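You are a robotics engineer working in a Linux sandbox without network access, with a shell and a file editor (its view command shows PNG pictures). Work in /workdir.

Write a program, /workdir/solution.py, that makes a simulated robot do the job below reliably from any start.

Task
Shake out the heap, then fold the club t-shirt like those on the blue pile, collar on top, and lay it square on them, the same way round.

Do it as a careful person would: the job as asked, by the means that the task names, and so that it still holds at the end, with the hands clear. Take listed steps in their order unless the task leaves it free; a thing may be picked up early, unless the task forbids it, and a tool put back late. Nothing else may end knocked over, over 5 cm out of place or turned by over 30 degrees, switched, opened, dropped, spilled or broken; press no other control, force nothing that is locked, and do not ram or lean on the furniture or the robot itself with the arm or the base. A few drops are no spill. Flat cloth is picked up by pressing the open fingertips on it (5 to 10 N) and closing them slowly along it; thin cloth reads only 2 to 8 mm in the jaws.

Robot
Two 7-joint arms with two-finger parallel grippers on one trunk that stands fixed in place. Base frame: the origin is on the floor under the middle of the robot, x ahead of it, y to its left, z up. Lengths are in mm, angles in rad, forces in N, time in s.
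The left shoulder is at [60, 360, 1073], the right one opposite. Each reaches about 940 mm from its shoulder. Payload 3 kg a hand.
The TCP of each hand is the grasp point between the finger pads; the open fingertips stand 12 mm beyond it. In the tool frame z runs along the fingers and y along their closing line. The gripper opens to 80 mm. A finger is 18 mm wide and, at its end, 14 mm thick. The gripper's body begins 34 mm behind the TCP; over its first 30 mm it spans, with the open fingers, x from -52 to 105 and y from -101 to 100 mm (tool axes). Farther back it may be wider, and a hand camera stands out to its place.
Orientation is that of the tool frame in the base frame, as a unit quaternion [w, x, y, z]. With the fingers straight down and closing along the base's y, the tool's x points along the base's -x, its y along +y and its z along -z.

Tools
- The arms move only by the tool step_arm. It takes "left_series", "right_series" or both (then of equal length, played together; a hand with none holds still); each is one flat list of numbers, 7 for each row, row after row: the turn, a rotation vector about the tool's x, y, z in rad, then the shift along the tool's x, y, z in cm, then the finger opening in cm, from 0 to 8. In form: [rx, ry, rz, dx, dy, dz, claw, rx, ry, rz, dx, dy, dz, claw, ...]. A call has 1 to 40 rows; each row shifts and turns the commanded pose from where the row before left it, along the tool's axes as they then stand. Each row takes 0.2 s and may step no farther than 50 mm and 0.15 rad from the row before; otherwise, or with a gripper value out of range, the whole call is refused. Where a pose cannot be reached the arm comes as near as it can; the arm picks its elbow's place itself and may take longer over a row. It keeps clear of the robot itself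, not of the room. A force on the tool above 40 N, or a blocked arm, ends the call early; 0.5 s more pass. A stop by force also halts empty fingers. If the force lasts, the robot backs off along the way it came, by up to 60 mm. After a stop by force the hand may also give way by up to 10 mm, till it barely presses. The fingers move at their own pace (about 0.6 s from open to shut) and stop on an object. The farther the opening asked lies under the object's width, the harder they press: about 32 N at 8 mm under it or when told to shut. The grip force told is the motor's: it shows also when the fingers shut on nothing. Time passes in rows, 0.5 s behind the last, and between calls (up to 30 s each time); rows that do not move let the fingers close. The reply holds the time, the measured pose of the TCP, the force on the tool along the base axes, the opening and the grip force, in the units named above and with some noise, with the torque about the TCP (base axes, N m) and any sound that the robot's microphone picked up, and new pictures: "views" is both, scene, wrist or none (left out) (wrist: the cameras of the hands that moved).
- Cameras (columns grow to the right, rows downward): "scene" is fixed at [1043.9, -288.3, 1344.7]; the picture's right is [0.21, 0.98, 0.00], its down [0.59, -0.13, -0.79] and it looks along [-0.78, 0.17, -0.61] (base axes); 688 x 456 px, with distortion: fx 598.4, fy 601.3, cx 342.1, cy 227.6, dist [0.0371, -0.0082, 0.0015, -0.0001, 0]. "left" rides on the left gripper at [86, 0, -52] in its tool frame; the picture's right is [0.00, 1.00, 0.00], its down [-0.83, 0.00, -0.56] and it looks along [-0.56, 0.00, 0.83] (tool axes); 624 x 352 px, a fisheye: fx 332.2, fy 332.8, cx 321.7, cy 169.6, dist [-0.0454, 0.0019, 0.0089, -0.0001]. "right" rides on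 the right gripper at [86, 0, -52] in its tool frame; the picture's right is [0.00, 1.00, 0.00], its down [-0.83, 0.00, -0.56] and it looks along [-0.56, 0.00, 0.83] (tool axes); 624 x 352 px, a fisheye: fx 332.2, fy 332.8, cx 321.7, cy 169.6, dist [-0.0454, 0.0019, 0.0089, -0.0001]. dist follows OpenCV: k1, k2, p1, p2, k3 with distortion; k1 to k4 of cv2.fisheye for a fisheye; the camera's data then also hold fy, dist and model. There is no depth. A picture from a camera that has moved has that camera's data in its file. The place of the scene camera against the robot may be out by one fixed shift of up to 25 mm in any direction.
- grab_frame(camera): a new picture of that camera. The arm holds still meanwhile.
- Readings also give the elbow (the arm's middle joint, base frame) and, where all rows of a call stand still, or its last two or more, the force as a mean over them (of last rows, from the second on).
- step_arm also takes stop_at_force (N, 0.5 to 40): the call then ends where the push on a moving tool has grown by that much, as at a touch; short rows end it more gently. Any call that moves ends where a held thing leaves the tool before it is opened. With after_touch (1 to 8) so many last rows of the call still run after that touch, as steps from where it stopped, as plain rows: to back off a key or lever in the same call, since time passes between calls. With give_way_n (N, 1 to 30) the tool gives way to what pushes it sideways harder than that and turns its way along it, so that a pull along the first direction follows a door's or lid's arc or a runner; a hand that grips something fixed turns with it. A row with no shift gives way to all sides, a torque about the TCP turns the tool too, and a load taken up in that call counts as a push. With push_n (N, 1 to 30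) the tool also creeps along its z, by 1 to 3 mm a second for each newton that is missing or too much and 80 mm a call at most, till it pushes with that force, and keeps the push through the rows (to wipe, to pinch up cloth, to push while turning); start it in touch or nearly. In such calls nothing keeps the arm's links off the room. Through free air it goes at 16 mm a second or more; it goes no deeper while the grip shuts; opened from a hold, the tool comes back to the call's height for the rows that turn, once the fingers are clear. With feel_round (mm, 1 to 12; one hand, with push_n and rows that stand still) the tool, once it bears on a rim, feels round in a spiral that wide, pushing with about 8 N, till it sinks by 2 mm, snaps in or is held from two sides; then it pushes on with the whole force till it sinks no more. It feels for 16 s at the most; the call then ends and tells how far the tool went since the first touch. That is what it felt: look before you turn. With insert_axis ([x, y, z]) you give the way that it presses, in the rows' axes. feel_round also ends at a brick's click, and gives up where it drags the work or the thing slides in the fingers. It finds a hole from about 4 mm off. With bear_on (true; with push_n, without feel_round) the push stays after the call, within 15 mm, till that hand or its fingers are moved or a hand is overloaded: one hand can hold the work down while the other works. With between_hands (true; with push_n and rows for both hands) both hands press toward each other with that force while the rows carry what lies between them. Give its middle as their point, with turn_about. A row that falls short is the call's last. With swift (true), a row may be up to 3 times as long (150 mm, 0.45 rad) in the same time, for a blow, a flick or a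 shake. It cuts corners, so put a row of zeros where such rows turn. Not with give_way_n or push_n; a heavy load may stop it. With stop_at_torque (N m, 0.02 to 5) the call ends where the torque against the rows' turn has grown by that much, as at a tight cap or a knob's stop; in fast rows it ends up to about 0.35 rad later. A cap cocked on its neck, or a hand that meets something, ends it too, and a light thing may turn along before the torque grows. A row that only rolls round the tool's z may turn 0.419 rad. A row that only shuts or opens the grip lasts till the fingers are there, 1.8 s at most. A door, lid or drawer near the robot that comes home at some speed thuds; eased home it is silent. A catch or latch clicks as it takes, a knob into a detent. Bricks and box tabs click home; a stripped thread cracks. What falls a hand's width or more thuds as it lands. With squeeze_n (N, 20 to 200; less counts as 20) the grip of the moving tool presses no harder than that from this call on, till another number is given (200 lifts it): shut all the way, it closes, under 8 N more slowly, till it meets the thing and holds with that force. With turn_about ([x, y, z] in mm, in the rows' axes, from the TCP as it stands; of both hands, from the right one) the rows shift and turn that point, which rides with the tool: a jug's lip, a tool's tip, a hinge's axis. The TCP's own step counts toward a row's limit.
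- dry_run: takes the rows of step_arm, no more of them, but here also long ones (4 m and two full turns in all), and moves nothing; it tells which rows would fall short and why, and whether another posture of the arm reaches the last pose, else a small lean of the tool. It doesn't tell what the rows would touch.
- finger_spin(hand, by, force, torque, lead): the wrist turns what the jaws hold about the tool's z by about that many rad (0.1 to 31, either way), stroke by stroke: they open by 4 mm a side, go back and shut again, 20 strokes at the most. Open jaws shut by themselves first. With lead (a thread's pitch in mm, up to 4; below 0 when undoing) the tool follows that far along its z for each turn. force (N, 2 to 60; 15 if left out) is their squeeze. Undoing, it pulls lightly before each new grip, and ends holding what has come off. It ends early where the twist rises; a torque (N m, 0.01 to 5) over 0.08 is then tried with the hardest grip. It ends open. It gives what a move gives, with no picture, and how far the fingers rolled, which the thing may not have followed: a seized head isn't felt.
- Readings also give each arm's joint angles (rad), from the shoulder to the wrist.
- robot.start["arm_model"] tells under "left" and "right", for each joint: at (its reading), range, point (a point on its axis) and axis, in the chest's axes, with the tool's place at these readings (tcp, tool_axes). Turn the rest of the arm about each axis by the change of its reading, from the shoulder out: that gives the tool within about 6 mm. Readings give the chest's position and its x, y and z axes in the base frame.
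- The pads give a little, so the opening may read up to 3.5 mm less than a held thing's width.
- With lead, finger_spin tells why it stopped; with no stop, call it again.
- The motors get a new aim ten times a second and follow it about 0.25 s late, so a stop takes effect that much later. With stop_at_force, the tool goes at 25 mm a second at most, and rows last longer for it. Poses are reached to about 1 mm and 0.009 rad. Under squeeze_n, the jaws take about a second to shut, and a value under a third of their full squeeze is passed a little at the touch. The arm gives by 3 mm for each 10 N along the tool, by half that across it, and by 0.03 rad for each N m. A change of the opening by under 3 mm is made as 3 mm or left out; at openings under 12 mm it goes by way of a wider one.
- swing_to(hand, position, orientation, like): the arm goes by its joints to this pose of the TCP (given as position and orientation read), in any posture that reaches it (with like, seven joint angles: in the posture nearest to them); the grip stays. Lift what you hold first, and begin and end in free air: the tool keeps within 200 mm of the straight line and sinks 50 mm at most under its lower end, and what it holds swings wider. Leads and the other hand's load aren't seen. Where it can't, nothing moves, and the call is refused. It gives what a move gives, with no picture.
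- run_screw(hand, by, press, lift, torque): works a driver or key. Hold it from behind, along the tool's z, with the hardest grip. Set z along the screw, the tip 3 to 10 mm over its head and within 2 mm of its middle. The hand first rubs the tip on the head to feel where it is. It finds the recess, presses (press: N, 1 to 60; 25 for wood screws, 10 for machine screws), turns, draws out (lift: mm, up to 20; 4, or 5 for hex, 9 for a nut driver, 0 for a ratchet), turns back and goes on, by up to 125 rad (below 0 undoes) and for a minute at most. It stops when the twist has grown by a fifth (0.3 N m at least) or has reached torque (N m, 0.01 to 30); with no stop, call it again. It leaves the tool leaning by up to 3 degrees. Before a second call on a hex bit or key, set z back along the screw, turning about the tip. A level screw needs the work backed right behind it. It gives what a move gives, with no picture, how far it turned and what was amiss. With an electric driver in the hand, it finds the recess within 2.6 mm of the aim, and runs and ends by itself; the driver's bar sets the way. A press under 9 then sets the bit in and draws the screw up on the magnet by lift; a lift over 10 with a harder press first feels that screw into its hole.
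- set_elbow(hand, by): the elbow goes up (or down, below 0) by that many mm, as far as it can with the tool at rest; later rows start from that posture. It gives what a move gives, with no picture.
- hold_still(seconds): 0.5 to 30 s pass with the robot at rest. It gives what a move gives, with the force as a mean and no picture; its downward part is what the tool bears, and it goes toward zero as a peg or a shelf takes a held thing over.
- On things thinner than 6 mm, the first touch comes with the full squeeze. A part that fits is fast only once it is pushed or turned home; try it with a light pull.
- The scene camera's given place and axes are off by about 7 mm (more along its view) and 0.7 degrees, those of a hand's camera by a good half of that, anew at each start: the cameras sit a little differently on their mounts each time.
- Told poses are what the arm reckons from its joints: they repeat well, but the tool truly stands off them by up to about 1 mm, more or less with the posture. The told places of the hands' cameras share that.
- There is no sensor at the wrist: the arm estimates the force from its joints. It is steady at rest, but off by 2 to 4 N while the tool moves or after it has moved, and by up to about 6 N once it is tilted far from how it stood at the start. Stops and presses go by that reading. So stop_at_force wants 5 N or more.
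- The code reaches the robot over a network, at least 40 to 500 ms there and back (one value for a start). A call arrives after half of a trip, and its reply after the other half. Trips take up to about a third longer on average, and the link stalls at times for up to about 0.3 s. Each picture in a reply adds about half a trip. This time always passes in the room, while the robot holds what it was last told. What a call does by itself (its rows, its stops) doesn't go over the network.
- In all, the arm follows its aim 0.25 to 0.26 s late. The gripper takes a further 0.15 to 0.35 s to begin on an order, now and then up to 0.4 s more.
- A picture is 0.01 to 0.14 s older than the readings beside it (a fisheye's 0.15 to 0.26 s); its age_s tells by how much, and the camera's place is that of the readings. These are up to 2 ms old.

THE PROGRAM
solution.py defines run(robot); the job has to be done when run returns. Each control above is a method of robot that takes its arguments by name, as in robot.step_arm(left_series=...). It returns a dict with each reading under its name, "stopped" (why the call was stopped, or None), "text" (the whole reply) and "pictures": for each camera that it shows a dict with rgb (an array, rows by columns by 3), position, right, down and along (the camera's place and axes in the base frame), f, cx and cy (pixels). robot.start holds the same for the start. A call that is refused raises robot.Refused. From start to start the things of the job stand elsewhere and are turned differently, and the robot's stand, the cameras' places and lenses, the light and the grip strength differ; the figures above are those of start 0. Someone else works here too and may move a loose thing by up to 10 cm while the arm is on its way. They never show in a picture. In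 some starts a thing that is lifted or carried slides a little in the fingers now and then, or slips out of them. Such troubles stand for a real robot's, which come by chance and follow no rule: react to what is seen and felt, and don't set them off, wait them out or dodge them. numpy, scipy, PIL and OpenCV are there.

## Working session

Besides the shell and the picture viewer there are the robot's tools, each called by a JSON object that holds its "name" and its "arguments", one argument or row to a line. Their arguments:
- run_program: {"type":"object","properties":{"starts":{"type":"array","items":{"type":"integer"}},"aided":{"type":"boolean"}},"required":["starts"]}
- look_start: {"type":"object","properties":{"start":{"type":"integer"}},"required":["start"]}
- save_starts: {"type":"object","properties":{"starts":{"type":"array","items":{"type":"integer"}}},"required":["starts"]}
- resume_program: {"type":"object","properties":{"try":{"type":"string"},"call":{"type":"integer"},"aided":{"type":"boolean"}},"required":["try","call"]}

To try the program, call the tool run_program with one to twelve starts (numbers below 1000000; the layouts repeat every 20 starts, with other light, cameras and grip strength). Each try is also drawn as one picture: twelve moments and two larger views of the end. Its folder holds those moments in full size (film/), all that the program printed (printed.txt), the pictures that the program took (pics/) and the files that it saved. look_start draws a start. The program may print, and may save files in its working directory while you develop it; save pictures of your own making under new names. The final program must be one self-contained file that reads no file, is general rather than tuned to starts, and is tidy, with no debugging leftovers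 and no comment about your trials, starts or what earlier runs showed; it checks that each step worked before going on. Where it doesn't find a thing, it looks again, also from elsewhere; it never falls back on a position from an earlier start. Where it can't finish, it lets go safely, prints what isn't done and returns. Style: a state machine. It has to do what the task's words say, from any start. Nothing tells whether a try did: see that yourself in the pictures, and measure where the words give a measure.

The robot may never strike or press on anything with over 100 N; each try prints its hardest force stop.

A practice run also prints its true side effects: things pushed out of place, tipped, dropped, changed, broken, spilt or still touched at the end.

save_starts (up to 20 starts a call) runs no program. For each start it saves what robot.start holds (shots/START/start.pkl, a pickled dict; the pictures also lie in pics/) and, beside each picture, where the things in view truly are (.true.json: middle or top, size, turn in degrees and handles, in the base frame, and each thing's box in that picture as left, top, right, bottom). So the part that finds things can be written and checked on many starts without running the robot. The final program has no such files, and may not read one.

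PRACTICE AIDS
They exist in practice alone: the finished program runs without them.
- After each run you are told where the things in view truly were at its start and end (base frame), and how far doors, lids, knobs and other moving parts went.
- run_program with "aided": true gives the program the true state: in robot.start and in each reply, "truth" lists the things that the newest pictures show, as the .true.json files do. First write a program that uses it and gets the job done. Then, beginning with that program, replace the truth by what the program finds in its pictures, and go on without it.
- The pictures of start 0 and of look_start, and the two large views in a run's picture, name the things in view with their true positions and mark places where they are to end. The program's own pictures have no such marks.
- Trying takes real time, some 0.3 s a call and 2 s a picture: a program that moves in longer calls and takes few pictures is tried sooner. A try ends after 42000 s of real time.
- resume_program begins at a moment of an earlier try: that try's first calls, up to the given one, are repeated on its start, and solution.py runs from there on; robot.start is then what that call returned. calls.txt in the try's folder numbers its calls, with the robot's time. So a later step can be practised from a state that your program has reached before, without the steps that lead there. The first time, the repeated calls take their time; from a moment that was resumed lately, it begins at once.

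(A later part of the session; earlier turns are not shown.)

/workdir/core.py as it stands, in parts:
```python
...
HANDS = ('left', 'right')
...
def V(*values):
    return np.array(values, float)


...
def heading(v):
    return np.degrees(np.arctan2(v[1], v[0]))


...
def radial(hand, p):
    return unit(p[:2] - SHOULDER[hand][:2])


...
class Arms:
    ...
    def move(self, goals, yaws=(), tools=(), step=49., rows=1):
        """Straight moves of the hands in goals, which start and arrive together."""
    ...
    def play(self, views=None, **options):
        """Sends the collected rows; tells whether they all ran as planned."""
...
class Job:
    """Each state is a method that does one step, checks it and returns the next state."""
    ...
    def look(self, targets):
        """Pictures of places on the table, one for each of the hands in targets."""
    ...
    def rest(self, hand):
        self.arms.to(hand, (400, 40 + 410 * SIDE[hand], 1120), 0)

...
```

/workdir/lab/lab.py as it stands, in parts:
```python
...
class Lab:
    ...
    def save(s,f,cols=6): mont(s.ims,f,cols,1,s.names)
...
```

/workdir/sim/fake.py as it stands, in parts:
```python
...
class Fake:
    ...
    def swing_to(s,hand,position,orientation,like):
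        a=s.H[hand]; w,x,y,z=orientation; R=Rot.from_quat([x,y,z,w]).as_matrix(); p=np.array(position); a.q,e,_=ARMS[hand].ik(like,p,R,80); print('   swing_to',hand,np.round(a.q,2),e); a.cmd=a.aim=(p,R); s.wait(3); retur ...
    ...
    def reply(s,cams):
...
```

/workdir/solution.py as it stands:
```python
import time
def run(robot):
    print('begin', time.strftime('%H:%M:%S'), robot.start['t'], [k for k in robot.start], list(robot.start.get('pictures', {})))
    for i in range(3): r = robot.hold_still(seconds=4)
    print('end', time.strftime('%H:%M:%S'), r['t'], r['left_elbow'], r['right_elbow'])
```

View /workdir/view/a.png

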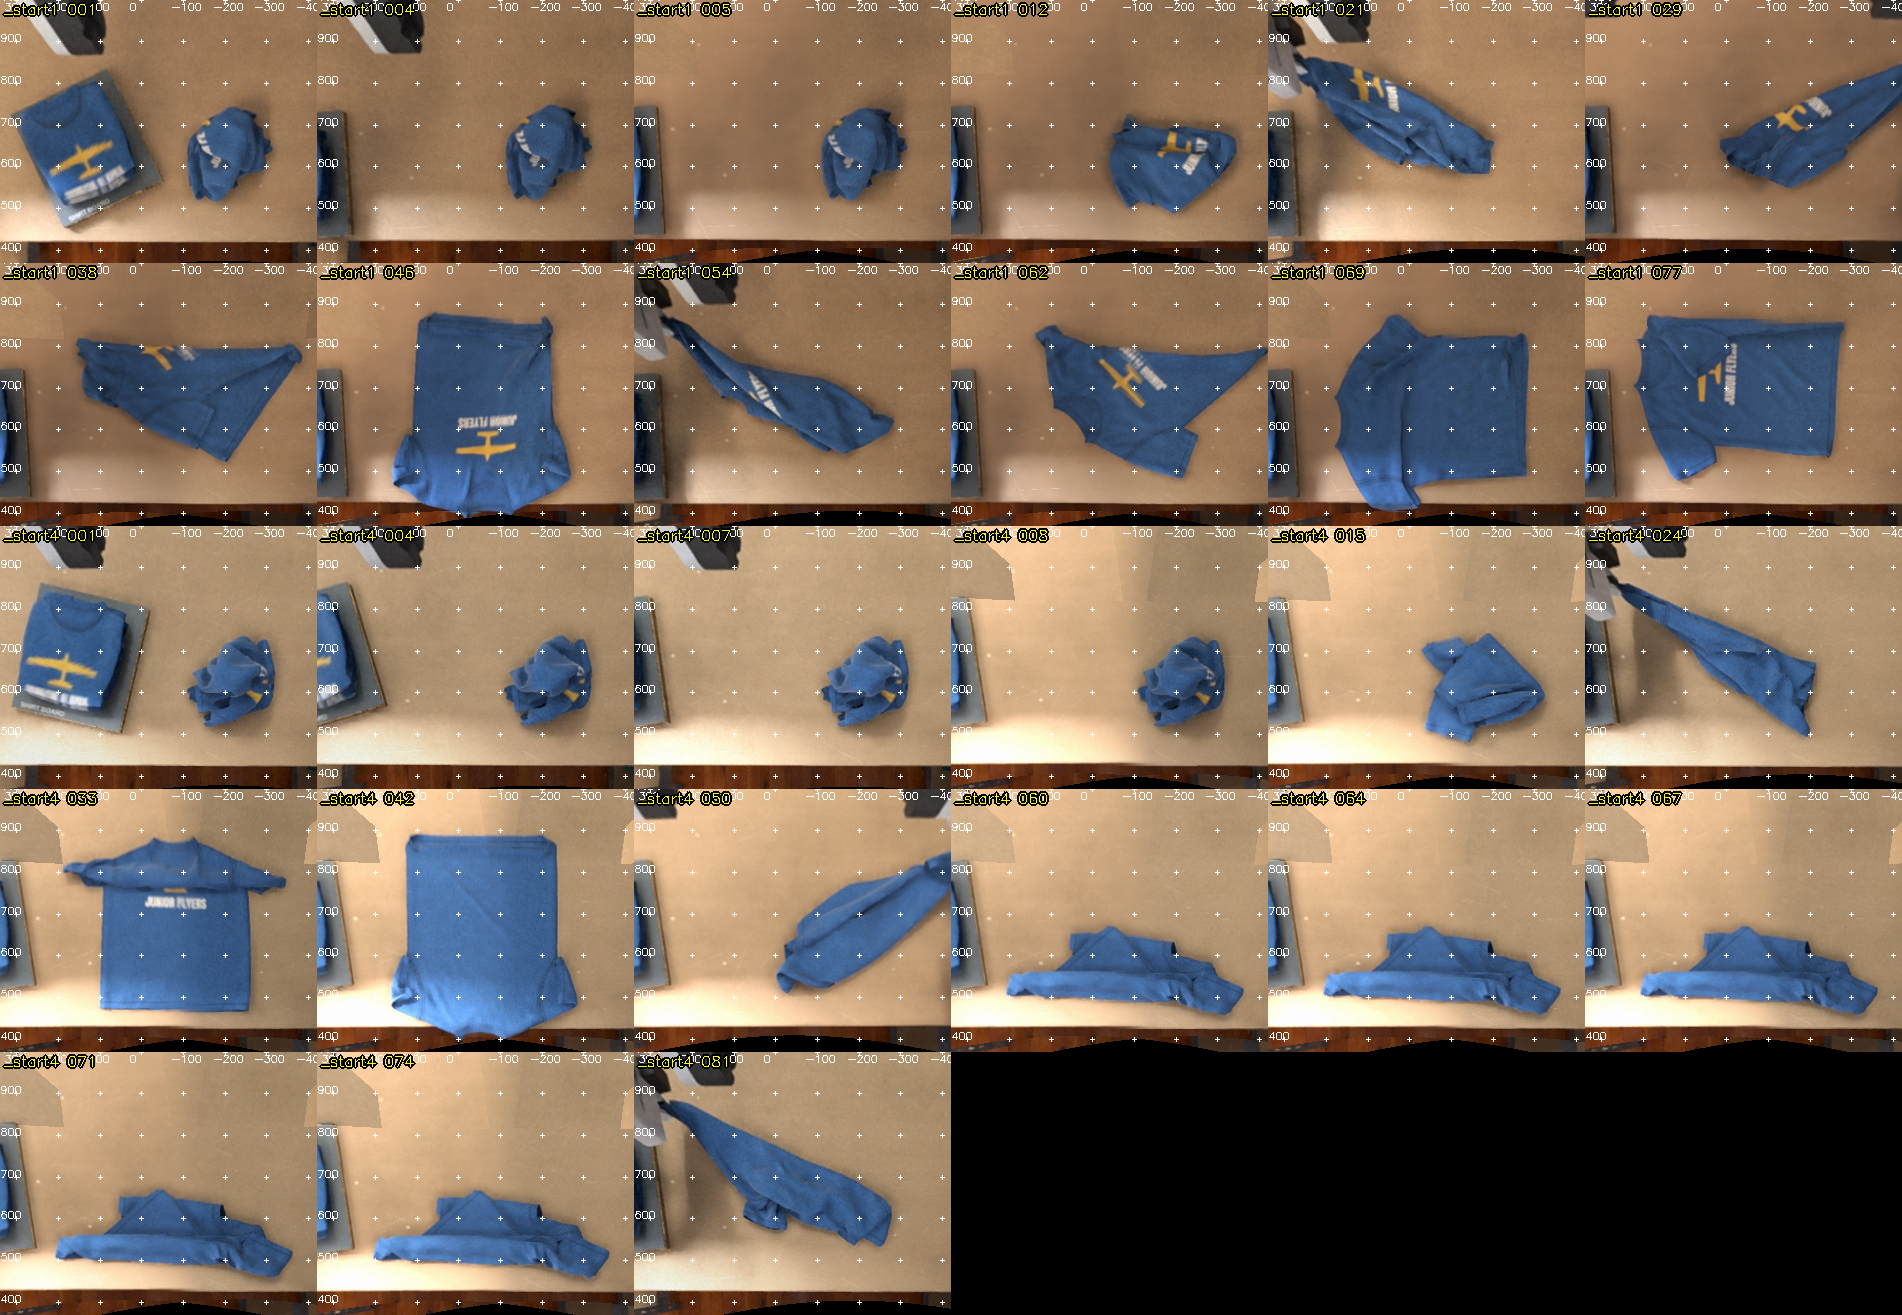

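```bash
cd /workdir; grep -B2 -A1 -n "blocked" runs/011_start4/printed.txt | cut -c1-230 | head -60; ls runs/011_start4 runs/011_start4/film; sed -n 1,5p runs/011_start4/calls.txt | cut -c1-200; cat lab/elb.py | head -40
```

```text
55- #34 hang n11 171+1.5 l[481,120,1131]e2 g6.3 q0.1,1.2 r[480,-340,1132]e2 g3.7 q-0.3,1.3 
56- #35 hang n5 174+2.4 l[480,175,1130]e10 g5.9 q0.1,1.2 r[480,-393,1132]e12 g3.7 q-0.3,1.3 in row 5 (left hand): the force on the tool changed by as much
57: #36 shake n10 176+-0.6 l[449,167,1121]e32 g5.9 q0.1,1.2 r[452,-384,1121]e30 g3.7 q-0.3,1.3 in row 3 (right hand): the arm was blocked; the commanded pose
58-Trying again: a hand was stopped
--
65-== spread -> begin_again t186 r3337
66-== begin_again -> hang_from_tip t186 r3337
67: #40 pinch n19 189+-0.7 l[540,27,1211]e465 g44.0 q0.1,1.7 r[459,-310,1153]e90 g79.9 q-0.2,1.4 in row 5 (right hand): the arm was blocked (forearm on somethi
68-Trying again: a hand did not get to the cloth
--
74-== spread -> begin_again t192 r3354
75-== begin_again -> hang_from_tip t192 r3354
76: #43 pinch n19 196+-0.7 l[538,30,1213]e467 g44.0 q0.1,1.7 r[446,-323,1148]e71 g79.9 q-0.2,1.4 in row 5 (right hand): the arm was blocked (forearm on somethi
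77-Trying again: a hand did not get to the cloth
--
83-== spread -> begin_again t199 r3368
84-== begin_again -> hang_from_tip t199 r3368
85: #46 pinch n19 202+-0.5 l[539,28,1212]e466 g44.0 q0.1,1.7 r[426,-343,1134]e40 g79.9 q-0.2,1.3 in row 6 (right hand): the arm was blocked; the commanded pose
86-Trying again: a hand did not get to the cloth
--
92-== spread -> begin_again t206 r3387
93-== begin_again -> hang_from_tip t206 r3387
94: #49 pinch n19 209+-1.0 l[539,32,1210]e463 g44.0 q0.1,1.7 r[403,-366,1122]e6 g79.9 q-0.3,1.3 in row 7 (right hand): the arm was blocked; the commanded pose
95-Trying again: a hand did not get to the cloth
--
121- #64 hang n13 274+0.8 l[481,84,1274]e2 g4.4 q0.1,1.6 r[482,-194,1275]e2 g3.3 q-0.1,1.6 
122- #65 hang n8 277+1.8 l[480,139,1276]e56 g4.4 q0.1,1.6 r[481,-248,1274]e57 g3.3 q-0.2,1.6 in row 5 (left hand): the force on the tool changed by as much
123: #66 shake n10 279+-0.4 l[404,129,1251]e80 g4.4 q0.2,1.5 r[408,-241,1249]e78 g3.3 q-0.2,1.6 in row 4 (right hand): the arm was blocked (forearm on somethi
124-Trying again: a hand was stopped
runs/011_start4:
calls.txt
film
film.png
pics
printed.txt
solution.py

runs/011_start4/film:
00_0s.png
01_26s.png
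02_49s.png
03_67s.png
04_86s.png
05_109s.png
06_142s.png
07_167s.png
08_202s.png
09_225s.png
10_271s.png
11_302s.png
1 2.0 s step_arm
2 9.7 s step_arm
3 13.0 s step_arm
4 19.2 s step_arm
5 22.9 s step_arm
import sys; sys.path[:0]=['/workdir/sim','/workdir']
from kin import *; import core as m
A=ARMS['right']
def solve(p,q3,yaw=0):
    from scipy.optimize import least_squares
    R=m.lean('right',np.array(p,float),m.tool(yaw)); az=np.arctan2(p[1]+360,p[0]-60)
    def f(q):
        p0,R0,_,_=A.fk(q); return np.r_[(p0-p)/300,Rot.from_matrix(R@R0.T).as_rotvec(),q[2]-q3]
    return least_squares(f,[az-q3,-.4,q3,2.3,0,1.3,az]).x
for p in ((408,-241,1249),(452,-384,1121),(459,-310,1153),(400,-370,1120),(350,-360,1115),(350,-240,1260),(540,-230,1213)):
    print(p)
    for q3 in (.6,.3,0,-.3,-.6,-.9,-1.2):
        q=solve(np.array(p,float),q3); P=A.fk(q)[2]; print('   q3',q3,np.round(q,2),'elbow',np.round(P[3]))
```

```bash
cd /workdir; python3 -c "
from PIL import Image
import glob
fs=sorted(glob.glob('runs/011_start4/film/*'))
print(fs)
im=[Image.open(f).convert('RGB') for f in fs if f.endswith(('png','jpg'))]
print([i.size for i in im])
sel=[im[k] for k in (6,7,8,11)]
w,h=sel[0].size
o=Image.new('RGB',(2*w,2*h))
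for k,i in enumerate(sel): o.paste(i,((k%2)*w,(k//2)*h))
o.save('view/a.png')"
```

```text
['runs/011_start4/film/00_0s.png', 'runs/011_start4/film/01_26s.png', 'runs/011_start4/film/02_49s.png', 'runs/011_start4/film/03_67s.png', 'runs/011_start4/film/04_86s.png', 'runs/011_start4/film/05_109s.png', 'runs/011_start4/film/06_142s.png', 'runs/011_start4/film/07_167s.png', 'runs/011_start4/film/08_202s.png', 'runs/011_start4/film/09_225s.png', 'runs/011_start4/film/10_271s.png', 'runs/011_start4/film/11_302s.png']
[(640, 400), (640, 400), (640, 400), (640, 400), (640, 400), (640, 400), (640, 400), (640, 400), (640, 400), (640, 400), (640, 400), (640, 400)]
```

View /workdir/view/a.png

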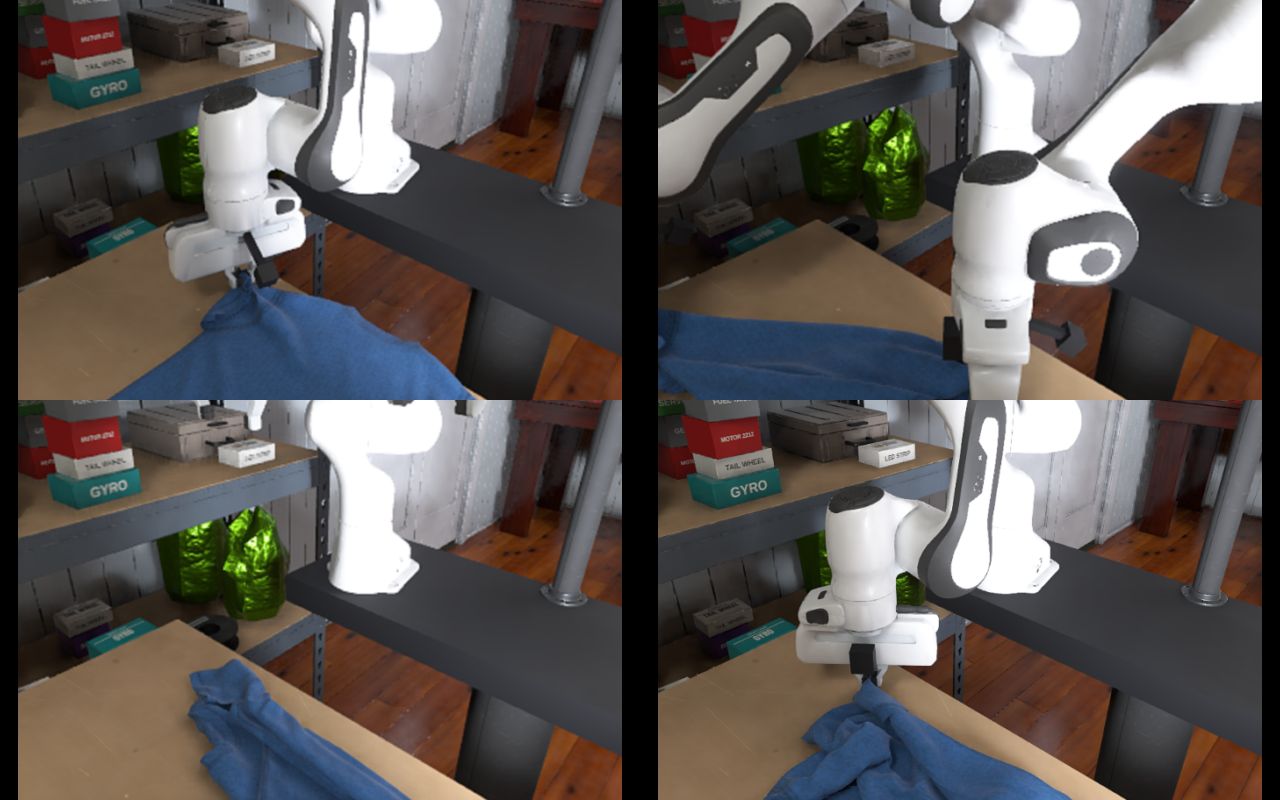

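```bash
cd /workdir; for s in 1 4; do grep " look " runs/011_start$s/printed.txt | sed -E 's/ #([0-9]+) look.* r\[.*q(.*)/\1:\2/' | tr '\n' ' '; echo; done
cat core.py > solution.py; cat >> solution.py <<'EOF'


def run(robot):
    j = Job(robot); a = j.arms
    def say(tag):
        L = a.reply
        print(tag, round(L['t'], 1), *[f"{h[0]} {np.round(L[h + '_position']).astype(int).tolist()} el{np.round(L[h + '_elbow']).astype(int).tolist()} q{np.round(L[h + '_joint angles'], 2).tolist()}".replace(', ', ',') for h in HANDS], L.get('stopped') or '')
    T = {'left': (630, 30), 'right': (630, -230)}
    j.look(T); say('look')
    for k in range(3):
        a.move({'left': V(520, 180, 900), 'right': V(780, -380, 900)}, {'left': -60, 'right': 10}); a.play(); say(' p1')
        a.move({'left': V(520, 150, 1130), 'right': V(520, -370, 1130)}, {'left': -100, 'right': -100}); a.play(); say(' p2')
        a.move({'left': V(800, 150, 900), 'right': V(800, -370, 900)}); a.play(); say(' p3')
        j.look(T); say('look')
    a.reply = robot.set_elbow(hand='right', by=100); say('elbow up'); print(a.reply['text'][:300])
    a.reply = robot.set_elbow(hand='right', by=-10); say('elbow down')
    a.reply = robot.set_elbow(hand='right', by=100); say('elbow up')
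    p, R = a.pose['right']; x, y, z, w = Rotation.from_matrix(R).as_quat(); az = np.radians(heading(radial('right', p)))
    for q3 in (0.3, 0.):
        a.reply = robot.swing_to(hand='right', position=p.tolist(), orientation=[w, x, y, z], like=[az - q3, -0.2, q3, 1.9, 0., 1.6, -az]); say('swing'); print(a.reply['text'][:300])
        j.rest('right'); a.play(); say(' rest'); j.look(T); say('look')
    print(robot.start['arm_model']['right'])
EOF
```

```text
1:0.1,1.6  3:0.0,1.6  4:0.0,1.6  8:0.0,1.6  13:0.1,1.6   #18 look n12 88+0.6 l[539,-40,1212]e1 g79.7 q-0.1,1.7  24:0.0,1.6  30:0.1,1.6  35:0.1,1.6  41:0.0,1.6  47:0.1,1.6  53:0.1,1.6  59:0.0,1.6  62:0.0,1.6  65:0.0,1.6  69:-0.0,1.6  75:0.1,1.6  81:0.0,1.6  87:0.0,1.6  90:0.0,1.6  93:0.0,1.6  
1:0.1,1.6  3:0.1,1.6  5:0.1,1.6  6:0.1,1.6  10:0.1,1.6  15:0.1,1.6  21:0.1,1.6  27:0.1,1.6   #32 look n12 158+0.8 l[540,-38,1213]e2 g79.9 q0.1,1.7  39:0.0,1.6  42:0.0,1.6  45:0.0,1.6  48:0.0,1.6  51:0.0,1.6  56:0.1,1.6  62:0.0,1.6  69:0.0,1.6  
```

{"name": "run_program", "arguments": {
  "starts": [4],
  "aided": true
}}

```text
start 4: the program ran to its end; ended at 61 s after 22 calls; force stops 0; side effects: none; picture: runs/014_start4/film.png
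truly, at the start (base frame, mm): club t-shirt middle [621.0, -220.0, 775.0], its own corners (two of the hem, then the upper outer ends) [[702.0, -225.0, 742.0], [626.0, -243.0, 741.0], [604.0, -122.0, 741.0], [682.0, -293.0, 743.0]], the middle of its top edge [530.0, -167.0, 741.0], 17% lying open; folded club t-shirt middle [684.0, 140.0, 786.0], turned -102.0 degrees; parts box middle [458.0, -678.0, 1120.0], turned 178.0 degrees; parts box middle [462.0, -685.0, 1060.0], turned -174.0 degrees; parts box middle [452.0, -683.0, 1012.0], turned -177.0 degrees; folded club t-shirt middle [682.0, 138.0, 765.0], turned -104.0 degrees; parts box middle [461.0, -677.0, 972.0], turned -177.0 degrees; shirt board middle [682.0, 141.0, 747.0], turned -103.0 degrees; parts box middle [685.0, -681.0, 1050.0], turned -178.0 degrees; parts box middle [689.0, -678.0, 1002.0], turned -179.0 degrees; parts box middle [682.0, -683.0, 967.0], turned -180.0 degrees
truly, at the end (base frame, mm): club t-shirt middle [621.0, -220.0, 775.0], its own corners (two of the hem, then the upper outer ends) [[702.0, -225.0, 742.0], [626.0, -243.0, 741.0], [604.0, -122.0, 741.0], [682.0, -293.0, 743.0]], the middle of its top edge [530.0, -167.0, 741.0], 17% lying open
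,1.17,1.76,0.21,1.66,0.1] 
elbow up 50.2 l [539,31,1210] el[162,260,1367] q[1.14,0.22,-0.67,1.45,0.22,1.68,0.48] r [542,-230,1209] el[114,-329,1394] q[-0.47,-0.09,0.68,1.76,0.1,1.64,0.2] 
swing 51.4 l [539,31,1209] el[162,260,1367] q[1.14,0.22,-0.67,1.45,0.22,1.68,0.48] r [539,-230,1212] el[112,-328,1394] q[-0.47,-0.1,0.67,1.77,0.1,1.64,0.2] 
t: 51.4
left_position: [538.8, 30.8, 1209.4]
left_orientation: [-0.094, 0.003, 0.996, 0.0]
left_contact_force: [2.4, -0.9, -1.6]
left_wrist_torque: [-0.02, 0.32, -0.05]
left_finger_gap: 79.9
left_grip_force: 0.1
left_joint angles: [1.143, 0.223, -0.668, 1.449, 0.223, 1.684, 0.475]
left_elbow: [162.3
 rest 53.2 l [539,31,1209] el[162,260,1367] q[1.14,0.22,-0.67,1.45,0.22,1.68,0.48] r [400,-370,1119] el[-68,-265,1358] q[-0.46,-0.74,0.35,2.58,0.25,1.28,-0.27] 
look 55.1 l [539,31,1210] el[162,261,1367] q[1.14,0.22,-0.67,1.45,0.22,1.68,0.48] r [540,-230,1212] el[113,-329,1394] q[-0.46,-0.1,0.67,1.76,0.1,1.65,0.2] 
swing 56.9 l [538,31,1210] el[162,260,1367] q[1.14,0.22,-0.67,1.45,0.22,1.68,0.48] r [540,-230,1212] el[113,-334,1394] q[-0.3,-0.09,0.52,1.76,0.09,1.64,0.21] 
t: 56.9
left_position: [538.5, 30.8, 1209.5]
left_orientation: [-0.093, 0.003, 0.996, 0.0]
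left_contact_force: [0.1, 0.2, -0.9]
left_wrist_torque: [-0.11, 0.01, 0.17]
left_finger_gap: 79.9
left_grip_force: 0.0
left_joint angles: [1.141, 0.222, -0.667, 1.45, 0.223, 1.682, 0.475]
left_elbow: [161.8, 2
 rest 58.7 l [539,31,1209] el[162,260,1367] q[1.14,0.22,-0.67,1.45,0.22,1.68,0.48] r [401,-370,1120] el[-75,-313,1366] q[-0.24,-0.7,0.17,2.58,0.12,1.26,-0.15] 
look 60.8 l [538,31,1210] el[162,261,1367] q[1.14,0.22,-0.67,1.45,0.22,1.68,0.48] r [540,-230,1212] el[114,-337,1394] q[-0.18,-0.08,0.41,1.76,0.08,1.64,0.22] 
{'at': [-0.00227, -0.5716, 0.01134, 2.64016, 0.00733, 1.07355, 0.00332], 'range': [[-2.86234, 2.86234], [-1.72788, 1.72788], [-2.86234, 2.86234], [0.10472, 3.03687], [-2.86234, 2.86234], [-0.57596, 3.12414], [-3.64774, 2.07694]], 'point': [[60.0, -360.0, 0.0], [60.0, -360.0, 0.0], [-110.9, -359.6, 265.8], [-41.5, -358.8, 310.4], [335.2, -356.8, 199.5], [335.2, -356.8, 199.5], [423.2, -356.4, 92.5]], 'axis': [[0.0, 0.0, 1.0], [0.0024, 1.0, 0.0], [-0.5409, 0.0013, 0.8411], [-0.0072, 1.0, -0.0061], [0.8786, 0.0034, -0.4775], [-0.0037, 1.0, 0.0003], [-0.0006, 0.0003, -1.0]], 'slides': [False, False, False, False, False, False, False], 'tcp': [423.1, -356.4, -7.5], 'tool_axes': [[-1.0, -0.0004, 0.0006], [-0.0004, 1.0, 0.0003], [-0.0006, 0.0003, -1.0]]}
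```

```bash
cd /workdir; grep -E "^(look| p|elbow|swing| rest)" runs/014_start4/printed.txt | cut -c1-200; grep -E "^ #(3[0-9]|4[01]) " runs/011_start4/printed.txt | cut -c1-200; python3 lab/elb.py | head -40
```

```text
look 1.9 l [539,30,1212] el[179,289,1368] q[0.48,0.18,0.09,1.44,0.09,1.67,0.58] r [540,-230,1212] el[114,-343,1395] q[0.08,-0.08,0.16,1.77,0.06,1.64,0.24] 
 p1 4.9 l [520,180,900] el[172,318,1377] q[0.34,0.12,0.04,2.42,-0.01,0.6,-0.67] r [780,-379,900] el[330,-373,1256] q[-0.06,0.72,0.05,1.45,-0.04,0.98,-0.18] 
 p2 9.2 l [519,150,1130] el[85,345,1398] q[0.37,-0.17,0.06,2.11,0.01,1.2,-1.32] r [521,-370,1130] el[45,-366,1399] q[0.05,-0.3,-0.06,2.24,-0.02,1.2,1.74] 
 p3 12.3 l [801,149,900] el[349,276,1200] q[0.29,0.92,-0.01,1.11,0.01,1.12,-1.47] r [801,-370,900] el[342,-357,1237] q[0.03,0.79,-0.06,1.33,0.05,1.02,1.71] 
look 16.7 l [539,30,1211] el[176,281,1368] q[0.66,0.19,-0.11,1.44,0.12,1.68,0.55] r [540,-230,1212] el[116,-342,1394] q[0.05,-0.08,0.18,1.76,0.06,1.64,0.24] 
 p1 19.7 l [520,181,899] el[170,311,1377] q[0.52,0.12,-0.14,2.42,0.03,0.6,-0.7] r [781,-380,898] el[330,-377,1256] q[-0.08,0.72,0.07,1.45,-0.06,0.97,-0.17] 
 p2 23.3 l [520,150,1129] el[90,358,1398] q[0.64,-0.17,-0.2,2.11,-0.04,1.2,-1.29] r [521,-370,1129] el[44,-364,1399] q[0.02,-0.3,-0.04,2.25,-0.01,1.19,1.74] 
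 p3 26.4 l [800,149,900] el[342,256,1201] q[0.41,0.92,-0.21,1.12,0.18,1.12,-1.55] r [800,-370,899] el[342,-359,1238] q[0.01,0.79,-0.04,1.34,0.03,1.01,1.72] 
look 30.8 l [539,30,1211] el[170,273,1368] q[0.88,0.2,-0.36,1.44,0.16,1.68,0.52] r [541,-230,1210] el[116,-341,1394] q[0.03,-0.08,0.21,1.77,0.06,1.64,0.24] 
 p1 33.6 l [520,181,898] el[165,298,1376] q[0.83,0.14,-0.45,2.42,0.1,0.59,-0.75] r [781,-379,898] el[330,-385,1254] q[-0.13,0.73,0.13,1.45,-0.1,0.97,-0.14] 
 p2 37.3 l [519,151,1127] el[95,368,1398] q[0.84,-0.18,-0.39,2.12,-0.08,1.19,-1.26] r [521,-370,1127] el[46,-358,1399] q[-0.04,-0.3,0.02,2.25,0.01,1.19,1.72] 
 p3 40.5 l [800,149,899] el[338,242,1197] q[0.5,0.94,-0.36,1.12,0.32,1.13,-1.6] r [801,-370,897] el[343,-365,1235] q[-0.02,0.8,0.01,1.33,-0.01,1.02,1.74] 
look 44.8 l [539,31,1210] el[162,260,1367] q[1.14,0.22,-0.67,1.45,0.22,1.68,0.48] r [542,-230,1210] el[116,-340,1394] q[-0.04,-0.08,0.27,1.76,0.06,1.64,0.23] 
elbow up 46.2 l [539,31,1210] el[162,260,1367] q[1.14,0.22,-0.67,1.45,0.22,1.68,0.48] r [542,-230,1210] el[116,-340,1394] q[-0.04,-0.08,0.27,1.76,0.06,1.64,0.23] 
elbow down 48.4 l [539,31,1210] el[162,260,1367] q[1.14,0.22,-0.67,1.45,0.22,1.68,0.48] r [542,-230,1210] el[108,-292,1389] q[-1.04,-0.21,1.17,1.76,0.21,1.66,0.1] 
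elbow up 50.2 l [539,31,1210] el[162,260,1367] q[1.14,0.22,-0.67,1.45,0.22,1.68,0.48] r [542,-230,1209] el[114,-329,1394] q[-0.47,-0.09,0.68,1.76,0.1,1.64,0.2] 
swing 51.4 l [539,31,1209] el[162,260,1367] q[1.14,0.22,-0.67,1.45,0.22,1.68,0.48] r [539,-230,1212] el[112,-328,1394] q[-0.47,-0.1,0.67,1.77,0.1,1.64,0.2] 
 rest 53.2 l [539,31,1209] el[162,260,1367] q[1.14,0.22,-0.67,1.45,0.22,1.68,0.48] r [400,-370,1119] el[-68,-265,1358] q[-0.46,-0.74,0.35,2.58,0.25,1.28,-0.27] 
look 55.1 l [539,31,1210] el[162,261,1367] q[1.14,0.22,-0.67,1.45,0.22,1.68,0.48] r [540,-230,1212] el[113,-329,1394] q[-0.46,-0.1,0.67,1.76,0.1,1.65,0.2] 
swing 56.9 l [538,31,1210] el[162,260,1367] q[1.14,0.22,-0.67,1.45,0.22,1.68,0.48] r [540,-230,1212] el[113,-334,1394] q[-0.3,-0.09,0.52,1.76,0.09,1.64,0.21] 
 rest 58.7 l [539,31,1209] el[162,260,1367] q[1.14,0.22,-0.67,1.45,0.22,1.68,0.48] r [401,-370,1120] el[-75,-313,1366] q[-0.24,-0.7,0.17,2.58,0.12,1.26,-0.15] 
look 60.8 l [538,31,1210] el[162,261,1367] q[1.14,0.22,-0.67,1.45,0.22,1.68,0.48] r [540,-230,1212] el[114,-337,1394] q[-0.18,-0.08,0.41,1.76,0.08,1.64,0.22] 
 #30 shake n9 149+1.4 r[630,-111,1371]e1 g3.7 q0.1,1.7 
 #31 hang_from n25 155+0.7 r[800,-422,832]e3 g3.7 q0.4,1.0 
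 #32 look n12 158+0.8 l[540,-38,1213]e2 g79.9 q0.1,1.7 
 #33 pinch n14 167+6.2 l[548,-23,774]e3 g6.7 q-0.2,0.6 r[799,-422,831]e2 g3.7 q0.4,1.0 
 #34 hang n11 171+1.5 l[481,120,1131]e2 g6.3 q0.1,1.2 r[480,-340,1132]e2 g3.7 q-0.3,1.3 
 #35 hang n5 174+2.4 l[480,175,1130]e10 g5.9 q0.1,1.2 r[480,-393,1132]e12 g3.7 q-0.3,1.3 in row 5 (left hand): the force on the tool changed by as much
 #36 shake n10 176+-0.6 l[449,167,1121]e32 g5.9 q0.1,1.2 r[452,-384,1121]e30 g3.7 q-0.3,1.3 in row 3 (right hand): the arm was blocked; the commanded pose
 #37 recover n19 180+0.8 l[529,164,798]e2 g5.9 q-0.2,0.4 r[528,-389,798]e6 g3.7 q0.5,0.4 
 #38 recover n3 182+1.1 l[530,165,888]e3 g40.0 q-0.1,0.6 r[528,-389,887]e1 g40.0 q0.2,0.6 
 #39 look n11 186+1.6 l[541,29,1211]e3 g79.9 q0.1,1.7 r[543,-227,1210]e5 g79.9 q0.0,1.6 
 #40 pinch n19 189+-0.7 l[540,27,1211]e465 g44.0 q0.1,1.7 r[459,-310,1153]e90 g79.9 q-0.2,1.4 in row 5 (right hand): the arm was blocked (forearm on somethi
 #41 recover n3 191+1.3 l[540,27,1301]e1 g40.0 q0.0,2.0 r[458,-310,1243]e1 g40.0 q-0.2,1.6 
(408, -241, 1249)
   q3 0.6 [-0.6  -0.78  0.6   2.15  0.41  1.66 -0.11] elbow [ -56. -224. 1346.]
   q3 0.3 [-0.1  -0.62  0.3   2.17  0.17  1.57  0.15] elbow [ -57. -324. 1376.]
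   q3 0 [ 0.33 -0.59 -0.    2.18 -0.    1.55  0.33] elbow [ -40. -394. 1382.]
   q3 -0.3 [ 0.76 -0.62 -0.3   2.17 -0.17  1.57  0.51] elbow [ -10. -460. 1376.]
   q3 -0.6 [ 1.26 -0.78 -0.6   2.15 -0.41  1.66  0.77] elbow [  51. -539. 1346.]
   q3 -0.9 [ 1.83 -1.09 -0.81  2.06 -0.71  1.92  1.1 ] elbow [ 182. -590. 1270.]
   q3 -1.2 [ 1.86 -0.9  -0.96  1.92 -0.62  1.89  0.97] elbow [ 187. -551. 1306.]
(452, -384, 1121)
   q3 0.6 [-0.77 -0.63  0.6   2.44  0.36  1.27 -0.38] elbow [  -2. -234. 1368.]
   q3 0.3 [-0.41 -0.54  0.3   2.45  0.16  1.22 -0.2 ] elbow [ -17. -300. 1385.]
   q3 0 [-0.06 -0.51  0.    2.45 -0.    1.2  -0.06] elbow [ -23. -355. 1389.]
   q3 -0.3 [ 0.29 -0.54 -0.3   2.45 -0.16  1.22  0.08] elbow [ -24. -410. 1385.]
   q3 -0.6 [ 0.65 -0.63 -0.6   2.44 -0.36  1.27  0.26] elbow [ -17. -477. 1368.]
   q3 -0.9 [ 1.12 -0.94 -0.9   2.4  -0.69  1.48  0.55] elbow [  20. -590. 1301.]
   q3 -1.2 [ 1.41 -1.16 -1.06  2.31 -0.89  1.66  0.71] elbow [  86. -642. 1235.]
(459, -310, 1153)
   q3 0.6 [-0.62 -0.62  0.6   2.34  0.34  1.35 -0.19] elbow [ -17. -248. 1370.]
   q3 0.3 [-0.23 -0.52  0.3   2.35  0.15  1.29 -0.01] elbow [ -21. -316. 1386.]
   q3 0 [ 0.12 -0.49  0.    2.35 -0.    1.28  0.12] elbow [ -17. -370. 1390.]
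   q3 -0.3 [ 0.48 -0.52 -0.3   2.35 -0.15  1.29  0.26] elbow [  -7. -423. 1386.]
   q3 -0.6 [ 0.87 -0.62 -0.6   2.34 -0.34  1.35  0.44] elbow [  13. -487. 1370.]
   q3 -0.9 [ 1.39 -0.97 -0.9   2.3  -0.7   1.58  0.77] elbow [  83. -599. 1294.]
   q3 -1.2 [ 1.62 -1.07 -1.05  2.2  -0.81  1.68  0.84] elbow [ 143. -613. 1262.]
(400, -370, 1120)
   q3 0.6 [-0.78 -0.86  0.6   2.56  0.45  1.37 -0.46] elbow [ -45. -189. 1331.]
   q3 0.3 [-0.39 -0.73  0.3   2.58  0.21  1.28 -0.22] elbow [ -71. -280. 1361.]
   q3 0 [-0.03 -0.69  0.    2.58 -0.    1.25 -0.03] elbow [ -78. -356. 1369.]
   q3 -0.3 [ 0.33 -0.73 -0.3   2.58 -0.21  1.28  0.17] elbow [ -75. -432. 1361.]
   q3 -0.6 [ 0.73 -0.86 -0.6   2.56 -0.45  1.37  0.4 ] elbow [ -55. -524. 1331.]
   q3 -0.9 [ 1.39 -1.42 -0.88  2.48 -0.91  1.84  0.88] elbow [  69. -671. 1173.]
   q3 -1.2 [ 1.4  -1.35 -1.    2.45 -0.93  1.75  0.83] elbow [  77. -666. 1186.]
(350, -360, 1115)
   q3 0.6 [-0.81 -1.09  0.6   2.67  0.53  1.5  -0.55] elbow [ -78. -147. 1279.]
   q3 0.3 [-0.38 -0.92  0.3   2.69  0.24  1.35 -0.25] elbow [-121. -262. 1327.]
   q3 0 [ 0.   -0.88  0.    2.7  -0.    1.32  0.  ] elbow [-130. -360. 1338.]
   q3 -0.3 [ 0.38 -0.92 -0.3   2.69 -0.24  1.35  0.25] elbow [-121. -458. 1327.]
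   q3 -0.6 [ 0.81 -1.09 -0.6   2.67 -0.53  1.5   0.55] elbow [ -78. -573. 1279.]
   q3 -0.9 [ 1.39 -1.55 -0.84  2.59 -0.89  1.92  0.97] elbow [  65. -681. 1134.]
   q3 -1.2 [ 1.38 -1.53 -0.97  2.59 -0.94  1.84  0.93] elbow [  67. -681. 1134.]
```

```bash
cd /workdir; cat core.py > solution.py; cat >> solution.py <<'EOF'


def run(robot):
    j = Job(robot); a = j.arms
    def say(tag):
        L = a.reply
        print(tag, round(L['t'], 1), *[f"{h[0]} {np.round(L[h + '_position']).astype(int).tolist()} el{np.round(L[h + '_elbow']).astype(int).tolist()} q{np.round(L[h + '_joint angles'], 2).tolist()}".replace(', ', ',') for h in HANDS], L.get('stopped') or '')
    T = {'left': (630, 30), 'right': (630, -230)}
    j.look(T); say('look')
    def reset(h, q3):
        p, R = a.pose[h]; x, y, z, w = Rotation.from_matrix(R).as_quat()
        q = np.array(a.reply[h + '_joint angles']); q[0] += q[2] - q3; q[2] = q3
        a.reply = robot.swing_to(hand=h, position=p.tolist(), orientation=[w, x, y, z], like=q.tolist()); say(f'swing {h} {q3}')
    for q3 in (0.7, 0.2, -0.2, 0.3, 0.0):
        reset('right', q3)
    for q3 in (-0.6, 0, 0.5, 0):
        reset('left', q3)
    a.reply = robot.set_elbow(hand='right', by=-10); say('elbow down')
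    reset('right', 0.2); reset('right', 0.2)
    j.rest('right'); a.play(); say(' rest')
    reset('right', 0.5); reset('right', 0.1)
    a.reply = robot.set_elbow(hand='right', by=100); say('elbow up')
EOF
```

```text
(no output)
```

{"name": "run_program", "arguments": {
  "starts": [4],
  "aided": true
}}

```text
start 4: the program ran to its end; ended at 31 s after 17 calls; force stops 0; side effects: none; picture: runs/015_start4/film.png
truly, at the start (base frame, mm): club t-shirt middle [621.0, -220.0, 775.0], its own corners (two of the hem, then the upper outer ends) [[702.0, -225.0, 742.0], [626.0, -243.0, 741.0], [604.0, -122.0, 741.0], [682.0, -293.0, 743.0]], the middle of its top edge [530.0, -167.0, 741.0], 17% lying open; folded club t-shirt middle [684.0, 140.0, 786.0], turned -102.0 degrees; parts box middle [458.0, -678.0, 1120.0], turned 178.0 degrees; parts box middle [462.0, -685.0, 1060.0], turned -174.0 degrees; parts box middle [452.0, -683.0, 1012.0], turned -177.0 degrees; folded club t-shirt middle [682.0, 138.0, 765.0], turned -104.0 degrees; parts box middle [461.0, -677.0, 972.0], turned -177.0 degrees; shirt board middle [682.0, 141.0, 747.0], turned -103.0 degrees; parts box middle [685.0, -681.0, 1050.0], turned -178.0 degrees; parts box middle [689.0, -678.0, 1002.0], turned -179.0 degrees; parts box middle [682.0, -683.0, 967.0], turned -180.0 degrees
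truly, at the end (base frame, mm): club t-shirt middle [621.0, -220.0, 775.0], its own corners (two of the hem, then the upper outer ends) [[702.0, -225.0, 742.0], [626.0, -243.0, 741.0], [604.0, -122.0, 741.0], [682.0, -293.0, 743.0]], the middle of its top edge [530.0, -167.0, 741.0], 17% lying open; parts box middle [458.0, -678.0, 1120.0], turned 178.0 degrees; parts box middle [462.0, -685.0, 1060.0], turned -174.0 degrees; parts box middle [452.0, -683.0, 1012.0], turned -177.0 degrees; parts box middle [461.0, -677.0, 972.0], turned -177.0 degrees; parts box middle [685.0, -681.0, 1050.0], turned -178.0 degrees; parts box middle [697.0, -682.0, 1110.0], turned -178.0 degrees; parts box middle [689.0, -678.0, 1002.0], turned -179.0 degrees; parts box middle [682.0, -683.0, 967.0], turned -180.0 degrees
1,1.64,0.2] 
swing right 0.2 5.8 l [539,30,1212] el[179,289,1369] q[0.48,0.18,0.09,1.44,0.09,1.67,0.58] r [540,-230,1213] el[114,-342,1395] q[0.03,-0.08,0.21,1.77,0.06,1.64,0.23] 
swing right -0.2 7.4 l [539,30,1212] el[179,289,1369] q[0.48,0.18,0.09,1.44,0.09,1.67,0.58] r [539,-230,1213] el[115,-347,1395] q[0.27,-0.08,-0.02,1.77,0.04,1.64,0.25] 
swing right 0.3 8.9 l [539,30,1212] el[179,289,1369] q[0.48,0.18,0.09,1.44,0.09,1.67,0.58] r [539,-230,1213] el[114,-342,1395] q[0.04,-0.08,0.19,1.77,0.06,1.64,0.24] 
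swing right 0.0 10.3 l [539,30,1212] el[179,289,1369] q[0.48,0.18,0.09,1.44,0.09,1.67,0.58] r [540,-230,1213] el[115,-346,1395] q[0.23,-0.08,0.01,1.77,0.05,1.64,0.25] 
swing left -0.6 12.4 l [539,30,1212] el[166,264,1367] q[1.04,0.22,-0.56,1.43,0.21,1.69,0.5] r [539,-230,1213] el[115,-346,1395] q[0.22,-0.08,0.02,1.77,0.05,1.64,0.25] 
swing left 0 14.3 l [540,31,1212] el[179,285,1368] q[0.56,0.19,-0.0,1.44,0.1,1.68,0.57] r [539,-230,1213] el[115,-346,1395] q[0.22,-0.08,0.02,1.77,0.05,1.64,0.25] 
swing left 0.5 16.1 l [539,30,1212] el[191,303,1367] q[0.13,0.21,0.51,1.44,0.01,1.68,0.64] r [540,-230,1213] el[115,-346,1395] q[0.22,-0.08,0.02,1.77,0.05,1.64,0.25] 
swing left 0 17.8 l [540,30,1213] el[179,286,1368] q[0.54,0.19,0.03,1.43,0.1,1.68,0.57] r [539,-230,1213] el[115,-346,1395] q[0.22,-0.08,0.02,1.77,0.05,1.64,0.25] 
elbow down 20.3 l [540,30,1213] el[180,286,1368] q[0.54,0.19,0.03,1.43,0.1,1.68,0.57] r [540,-230,1213] el[106,-294,1390] q[-1.0,-0.21,1.12,1.76,0.21,1.66,0.1] 
swing right 0.2 22.8 l [540,30,1213] el[180,286,1368] q[0.54,0.19,0.03,1.43,0.1,1.68,0.57] r [539,-230,1212] el[114,-338,1394] q[-0.14,-0.08,0.37,1.77,0.08,1.64,0.22] 
swing right 0.2 24.1 l [540,30,1213] el[180,286,1368] q[0.54,0.19,0.03,1.43,0.1,1.68,0.57] r [539,-230,1213] el[115,-342,1394] q[0.05,-0.08,0.18,1.76,0.06,1.64,0.23] 
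 rest 26.7 l [539,30,1213] el[179,286,1368] q[0.54,0.19,0.03,1.44,0.1,1.68,0.57] r [401,-369,1120] el[-78,-354,1369] q[-0.04,-0.69,0.01,2.58,0.0,1.25,-0.03] 
swing right 0.5 28.9 l [539,30,1213] el[179,286,1368] q[0.54,0.19,0.03,1.44,0.1,1.68,0.57] r [400,-370,1120] el[-71,-282,1362] q[-0.38,-0.73,0.29,2.58,0.2,1.27,-0.22] 
swing right 0.1 30.1 l [539,30,1213] el[179,286,1368] q[0.54,0.19,0.03,1.44,0.1,1.68,0.57] r [400,-371,1120] el[-75,-309,1366] q[-0.25,-0.71,0.19,2.58,0.13,1.26,-0.15] 
elbow up 31.2 l [539,30,1213] el[180,286,1368] q[0.54,0.19,0.03,1.43,0.1,1.68,0.57] r [400,-370,1120] el[-75,-309,1366] q[-0.26,-0.71,0.19,2.58,0.13,1.26,-0.15]
```

```bash
cd /workdir; grep -E "^(look| p|elbow|swing| rest)" runs/015_start4/printed.txt | cut -c1-200
```

```text
look 1.9 l [539,30,1212] el[179,289,1368] q[0.48,0.18,0.09,1.44,0.09,1.67,0.58] r [540,-230,1212] el[114,-343,1395] q[0.08,-0.08,0.16,1.77,0.06,1.64,0.24] 
swing right 0.7 4.0 l [539,30,1212] el[179,289,1369] q[0.48,0.18,0.09,1.44,0.09,1.67,0.58] r [540,-230,1213] el[112,-329,1394] q[-0.44,-0.1,0.65,1.76,0.1,1.64,0.2] 
swing right 0.2 5.8 l [539,30,1212] el[179,289,1369] q[0.48,0.18,0.09,1.44,0.09,1.67,0.58] r [540,-230,1213] el[114,-342,1395] q[0.03,-0.08,0.21,1.77,0.06,1.64,0.23] 
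swing right -0.2 7.4 l [539,30,1212] el[179,289,1369] q[0.48,0.18,0.09,1.44,0.09,1.67,0.58] r [539,-230,1213] el[115,-347,1395] q[0.27,-0.08,-0.02,1.77,0.04,1.64,0.25] 
swing right 0.3 8.9 l [539,30,1212] el[179,289,1369] q[0.48,0.18,0.09,1.44,0.09,1.67,0.58] r [539,-230,1213] el[114,-342,1395] q[0.04,-0.08,0.19,1.77,0.06,1.64,0.24] 
swing right 0.0 10.3 l [539,30,1212] el[179,289,1369] q[0.48,0.18,0.09,1.44,0.09,1.67,0.58] r [540,-230,1213] el[115,-346,1395] q[0.23,-0.08,0.01,1.77,0.05,1.64,0.25] 
swing left -0.6 12.4 l [539,30,1212] el[166,264,1367] q[1.04,0.22,-0.56,1.43,0.21,1.69,0.5] r [539,-230,1213] el[115,-346,1395] q[0.22,-0.08,0.02,1.77,0.05,1.64,0.25] 
swing left 0 14.3 l [540,31,1212] el[179,285,1368] q[0.56,0.19,-0.0,1.44,0.1,1.68,0.57] r [539,-230,1213] el[115,-346,1395] q[0.22,-0.08,0.02,1.77,0.05,1.64,0.25] 
swing left 0.5 16.1 l [539,30,1212] el[191,303,1367] q[0.13,0.21,0.51,1.44,0.01,1.68,0.64] r [540,-230,1213] el[115,-346,1395] q[0.22,-0.08,0.02,1.77,0.05,1.64,0.25] 
swing left 0 17.8 l [540,30,1213] el[179,286,1368] q[0.54,0.19,0.03,1.43,0.1,1.68,0.57] r [539,-230,1213] el[115,-346,1395] q[0.22,-0.08,0.02,1.77,0.05,1.64,0.25] 
elbow down 20.3 l [540,30,1213] el[180,286,1368] q[0.54,0.19,0.03,1.43,0.1,1.68,0.57] r [540,-230,1213] el[106,-294,1390] q[-1.0,-0.21,1.12,1.76,0.21,1.66,0.1] 
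swing right 0.2 22.8 l [540,30,1213] el[180,286,1368] q[0.54,0.19,0.03,1.43,0.1,1.68,0.57] r [539,-230,1212] el[114,-338,1394] q[-0.14,-0.08,0.37,1.77,0.08,1.64,0.22] 
swing right 0.2 24.1 l [540,30,1213] el[180,286,1368] q[0.54,0.19,0.03,1.43,0.1,1.68,0.57] r [539,-230,1213] el[115,-342,1394] q[0.05,-0.08,0.18,1.76,0.06,1.64,0.23] 
 rest 26.7 l [539,30,1213] el[179,286,1368] q[0.54,0.19,0.03,1.44,0.1,1.68,0.57] r [401,-369,1120] el[-78,-354,1369] q[-0.04,-0.69,0.01,2.58,0.0,1.25,-0.03] 
swing right 0.5 28.9 l [539,30,1213] el[179,286,1368] q[0.54,0.19,0.03,1.44,0.1,1.68,0.57] r [400,-370,1120] el[-71,-282,1362] q[-0.38,-0.73,0.29,2.58,0.2,1.27,-0.22] 
swing right 0.1 30.1 l [539,30,1213] el[179,286,1368] q[0.54,0.19,0.03,1.44,0.1,1.68,0.57] r [400,-371,1120] el[-75,-309,1366] q[-0.25,-0.71,0.19,2.58,0.13,1.26,-0.15] 
elbow up 31.2 l [539,30,1213] el[180,286,1368] q[0.54,0.19,0.03,1.43,0.1,1.68,0.57] r [400,-370,1120] el[-75,-309,1366] q[-0.26,-0.71,0.19,2.58,0.13,1.26,-0.15] 
```

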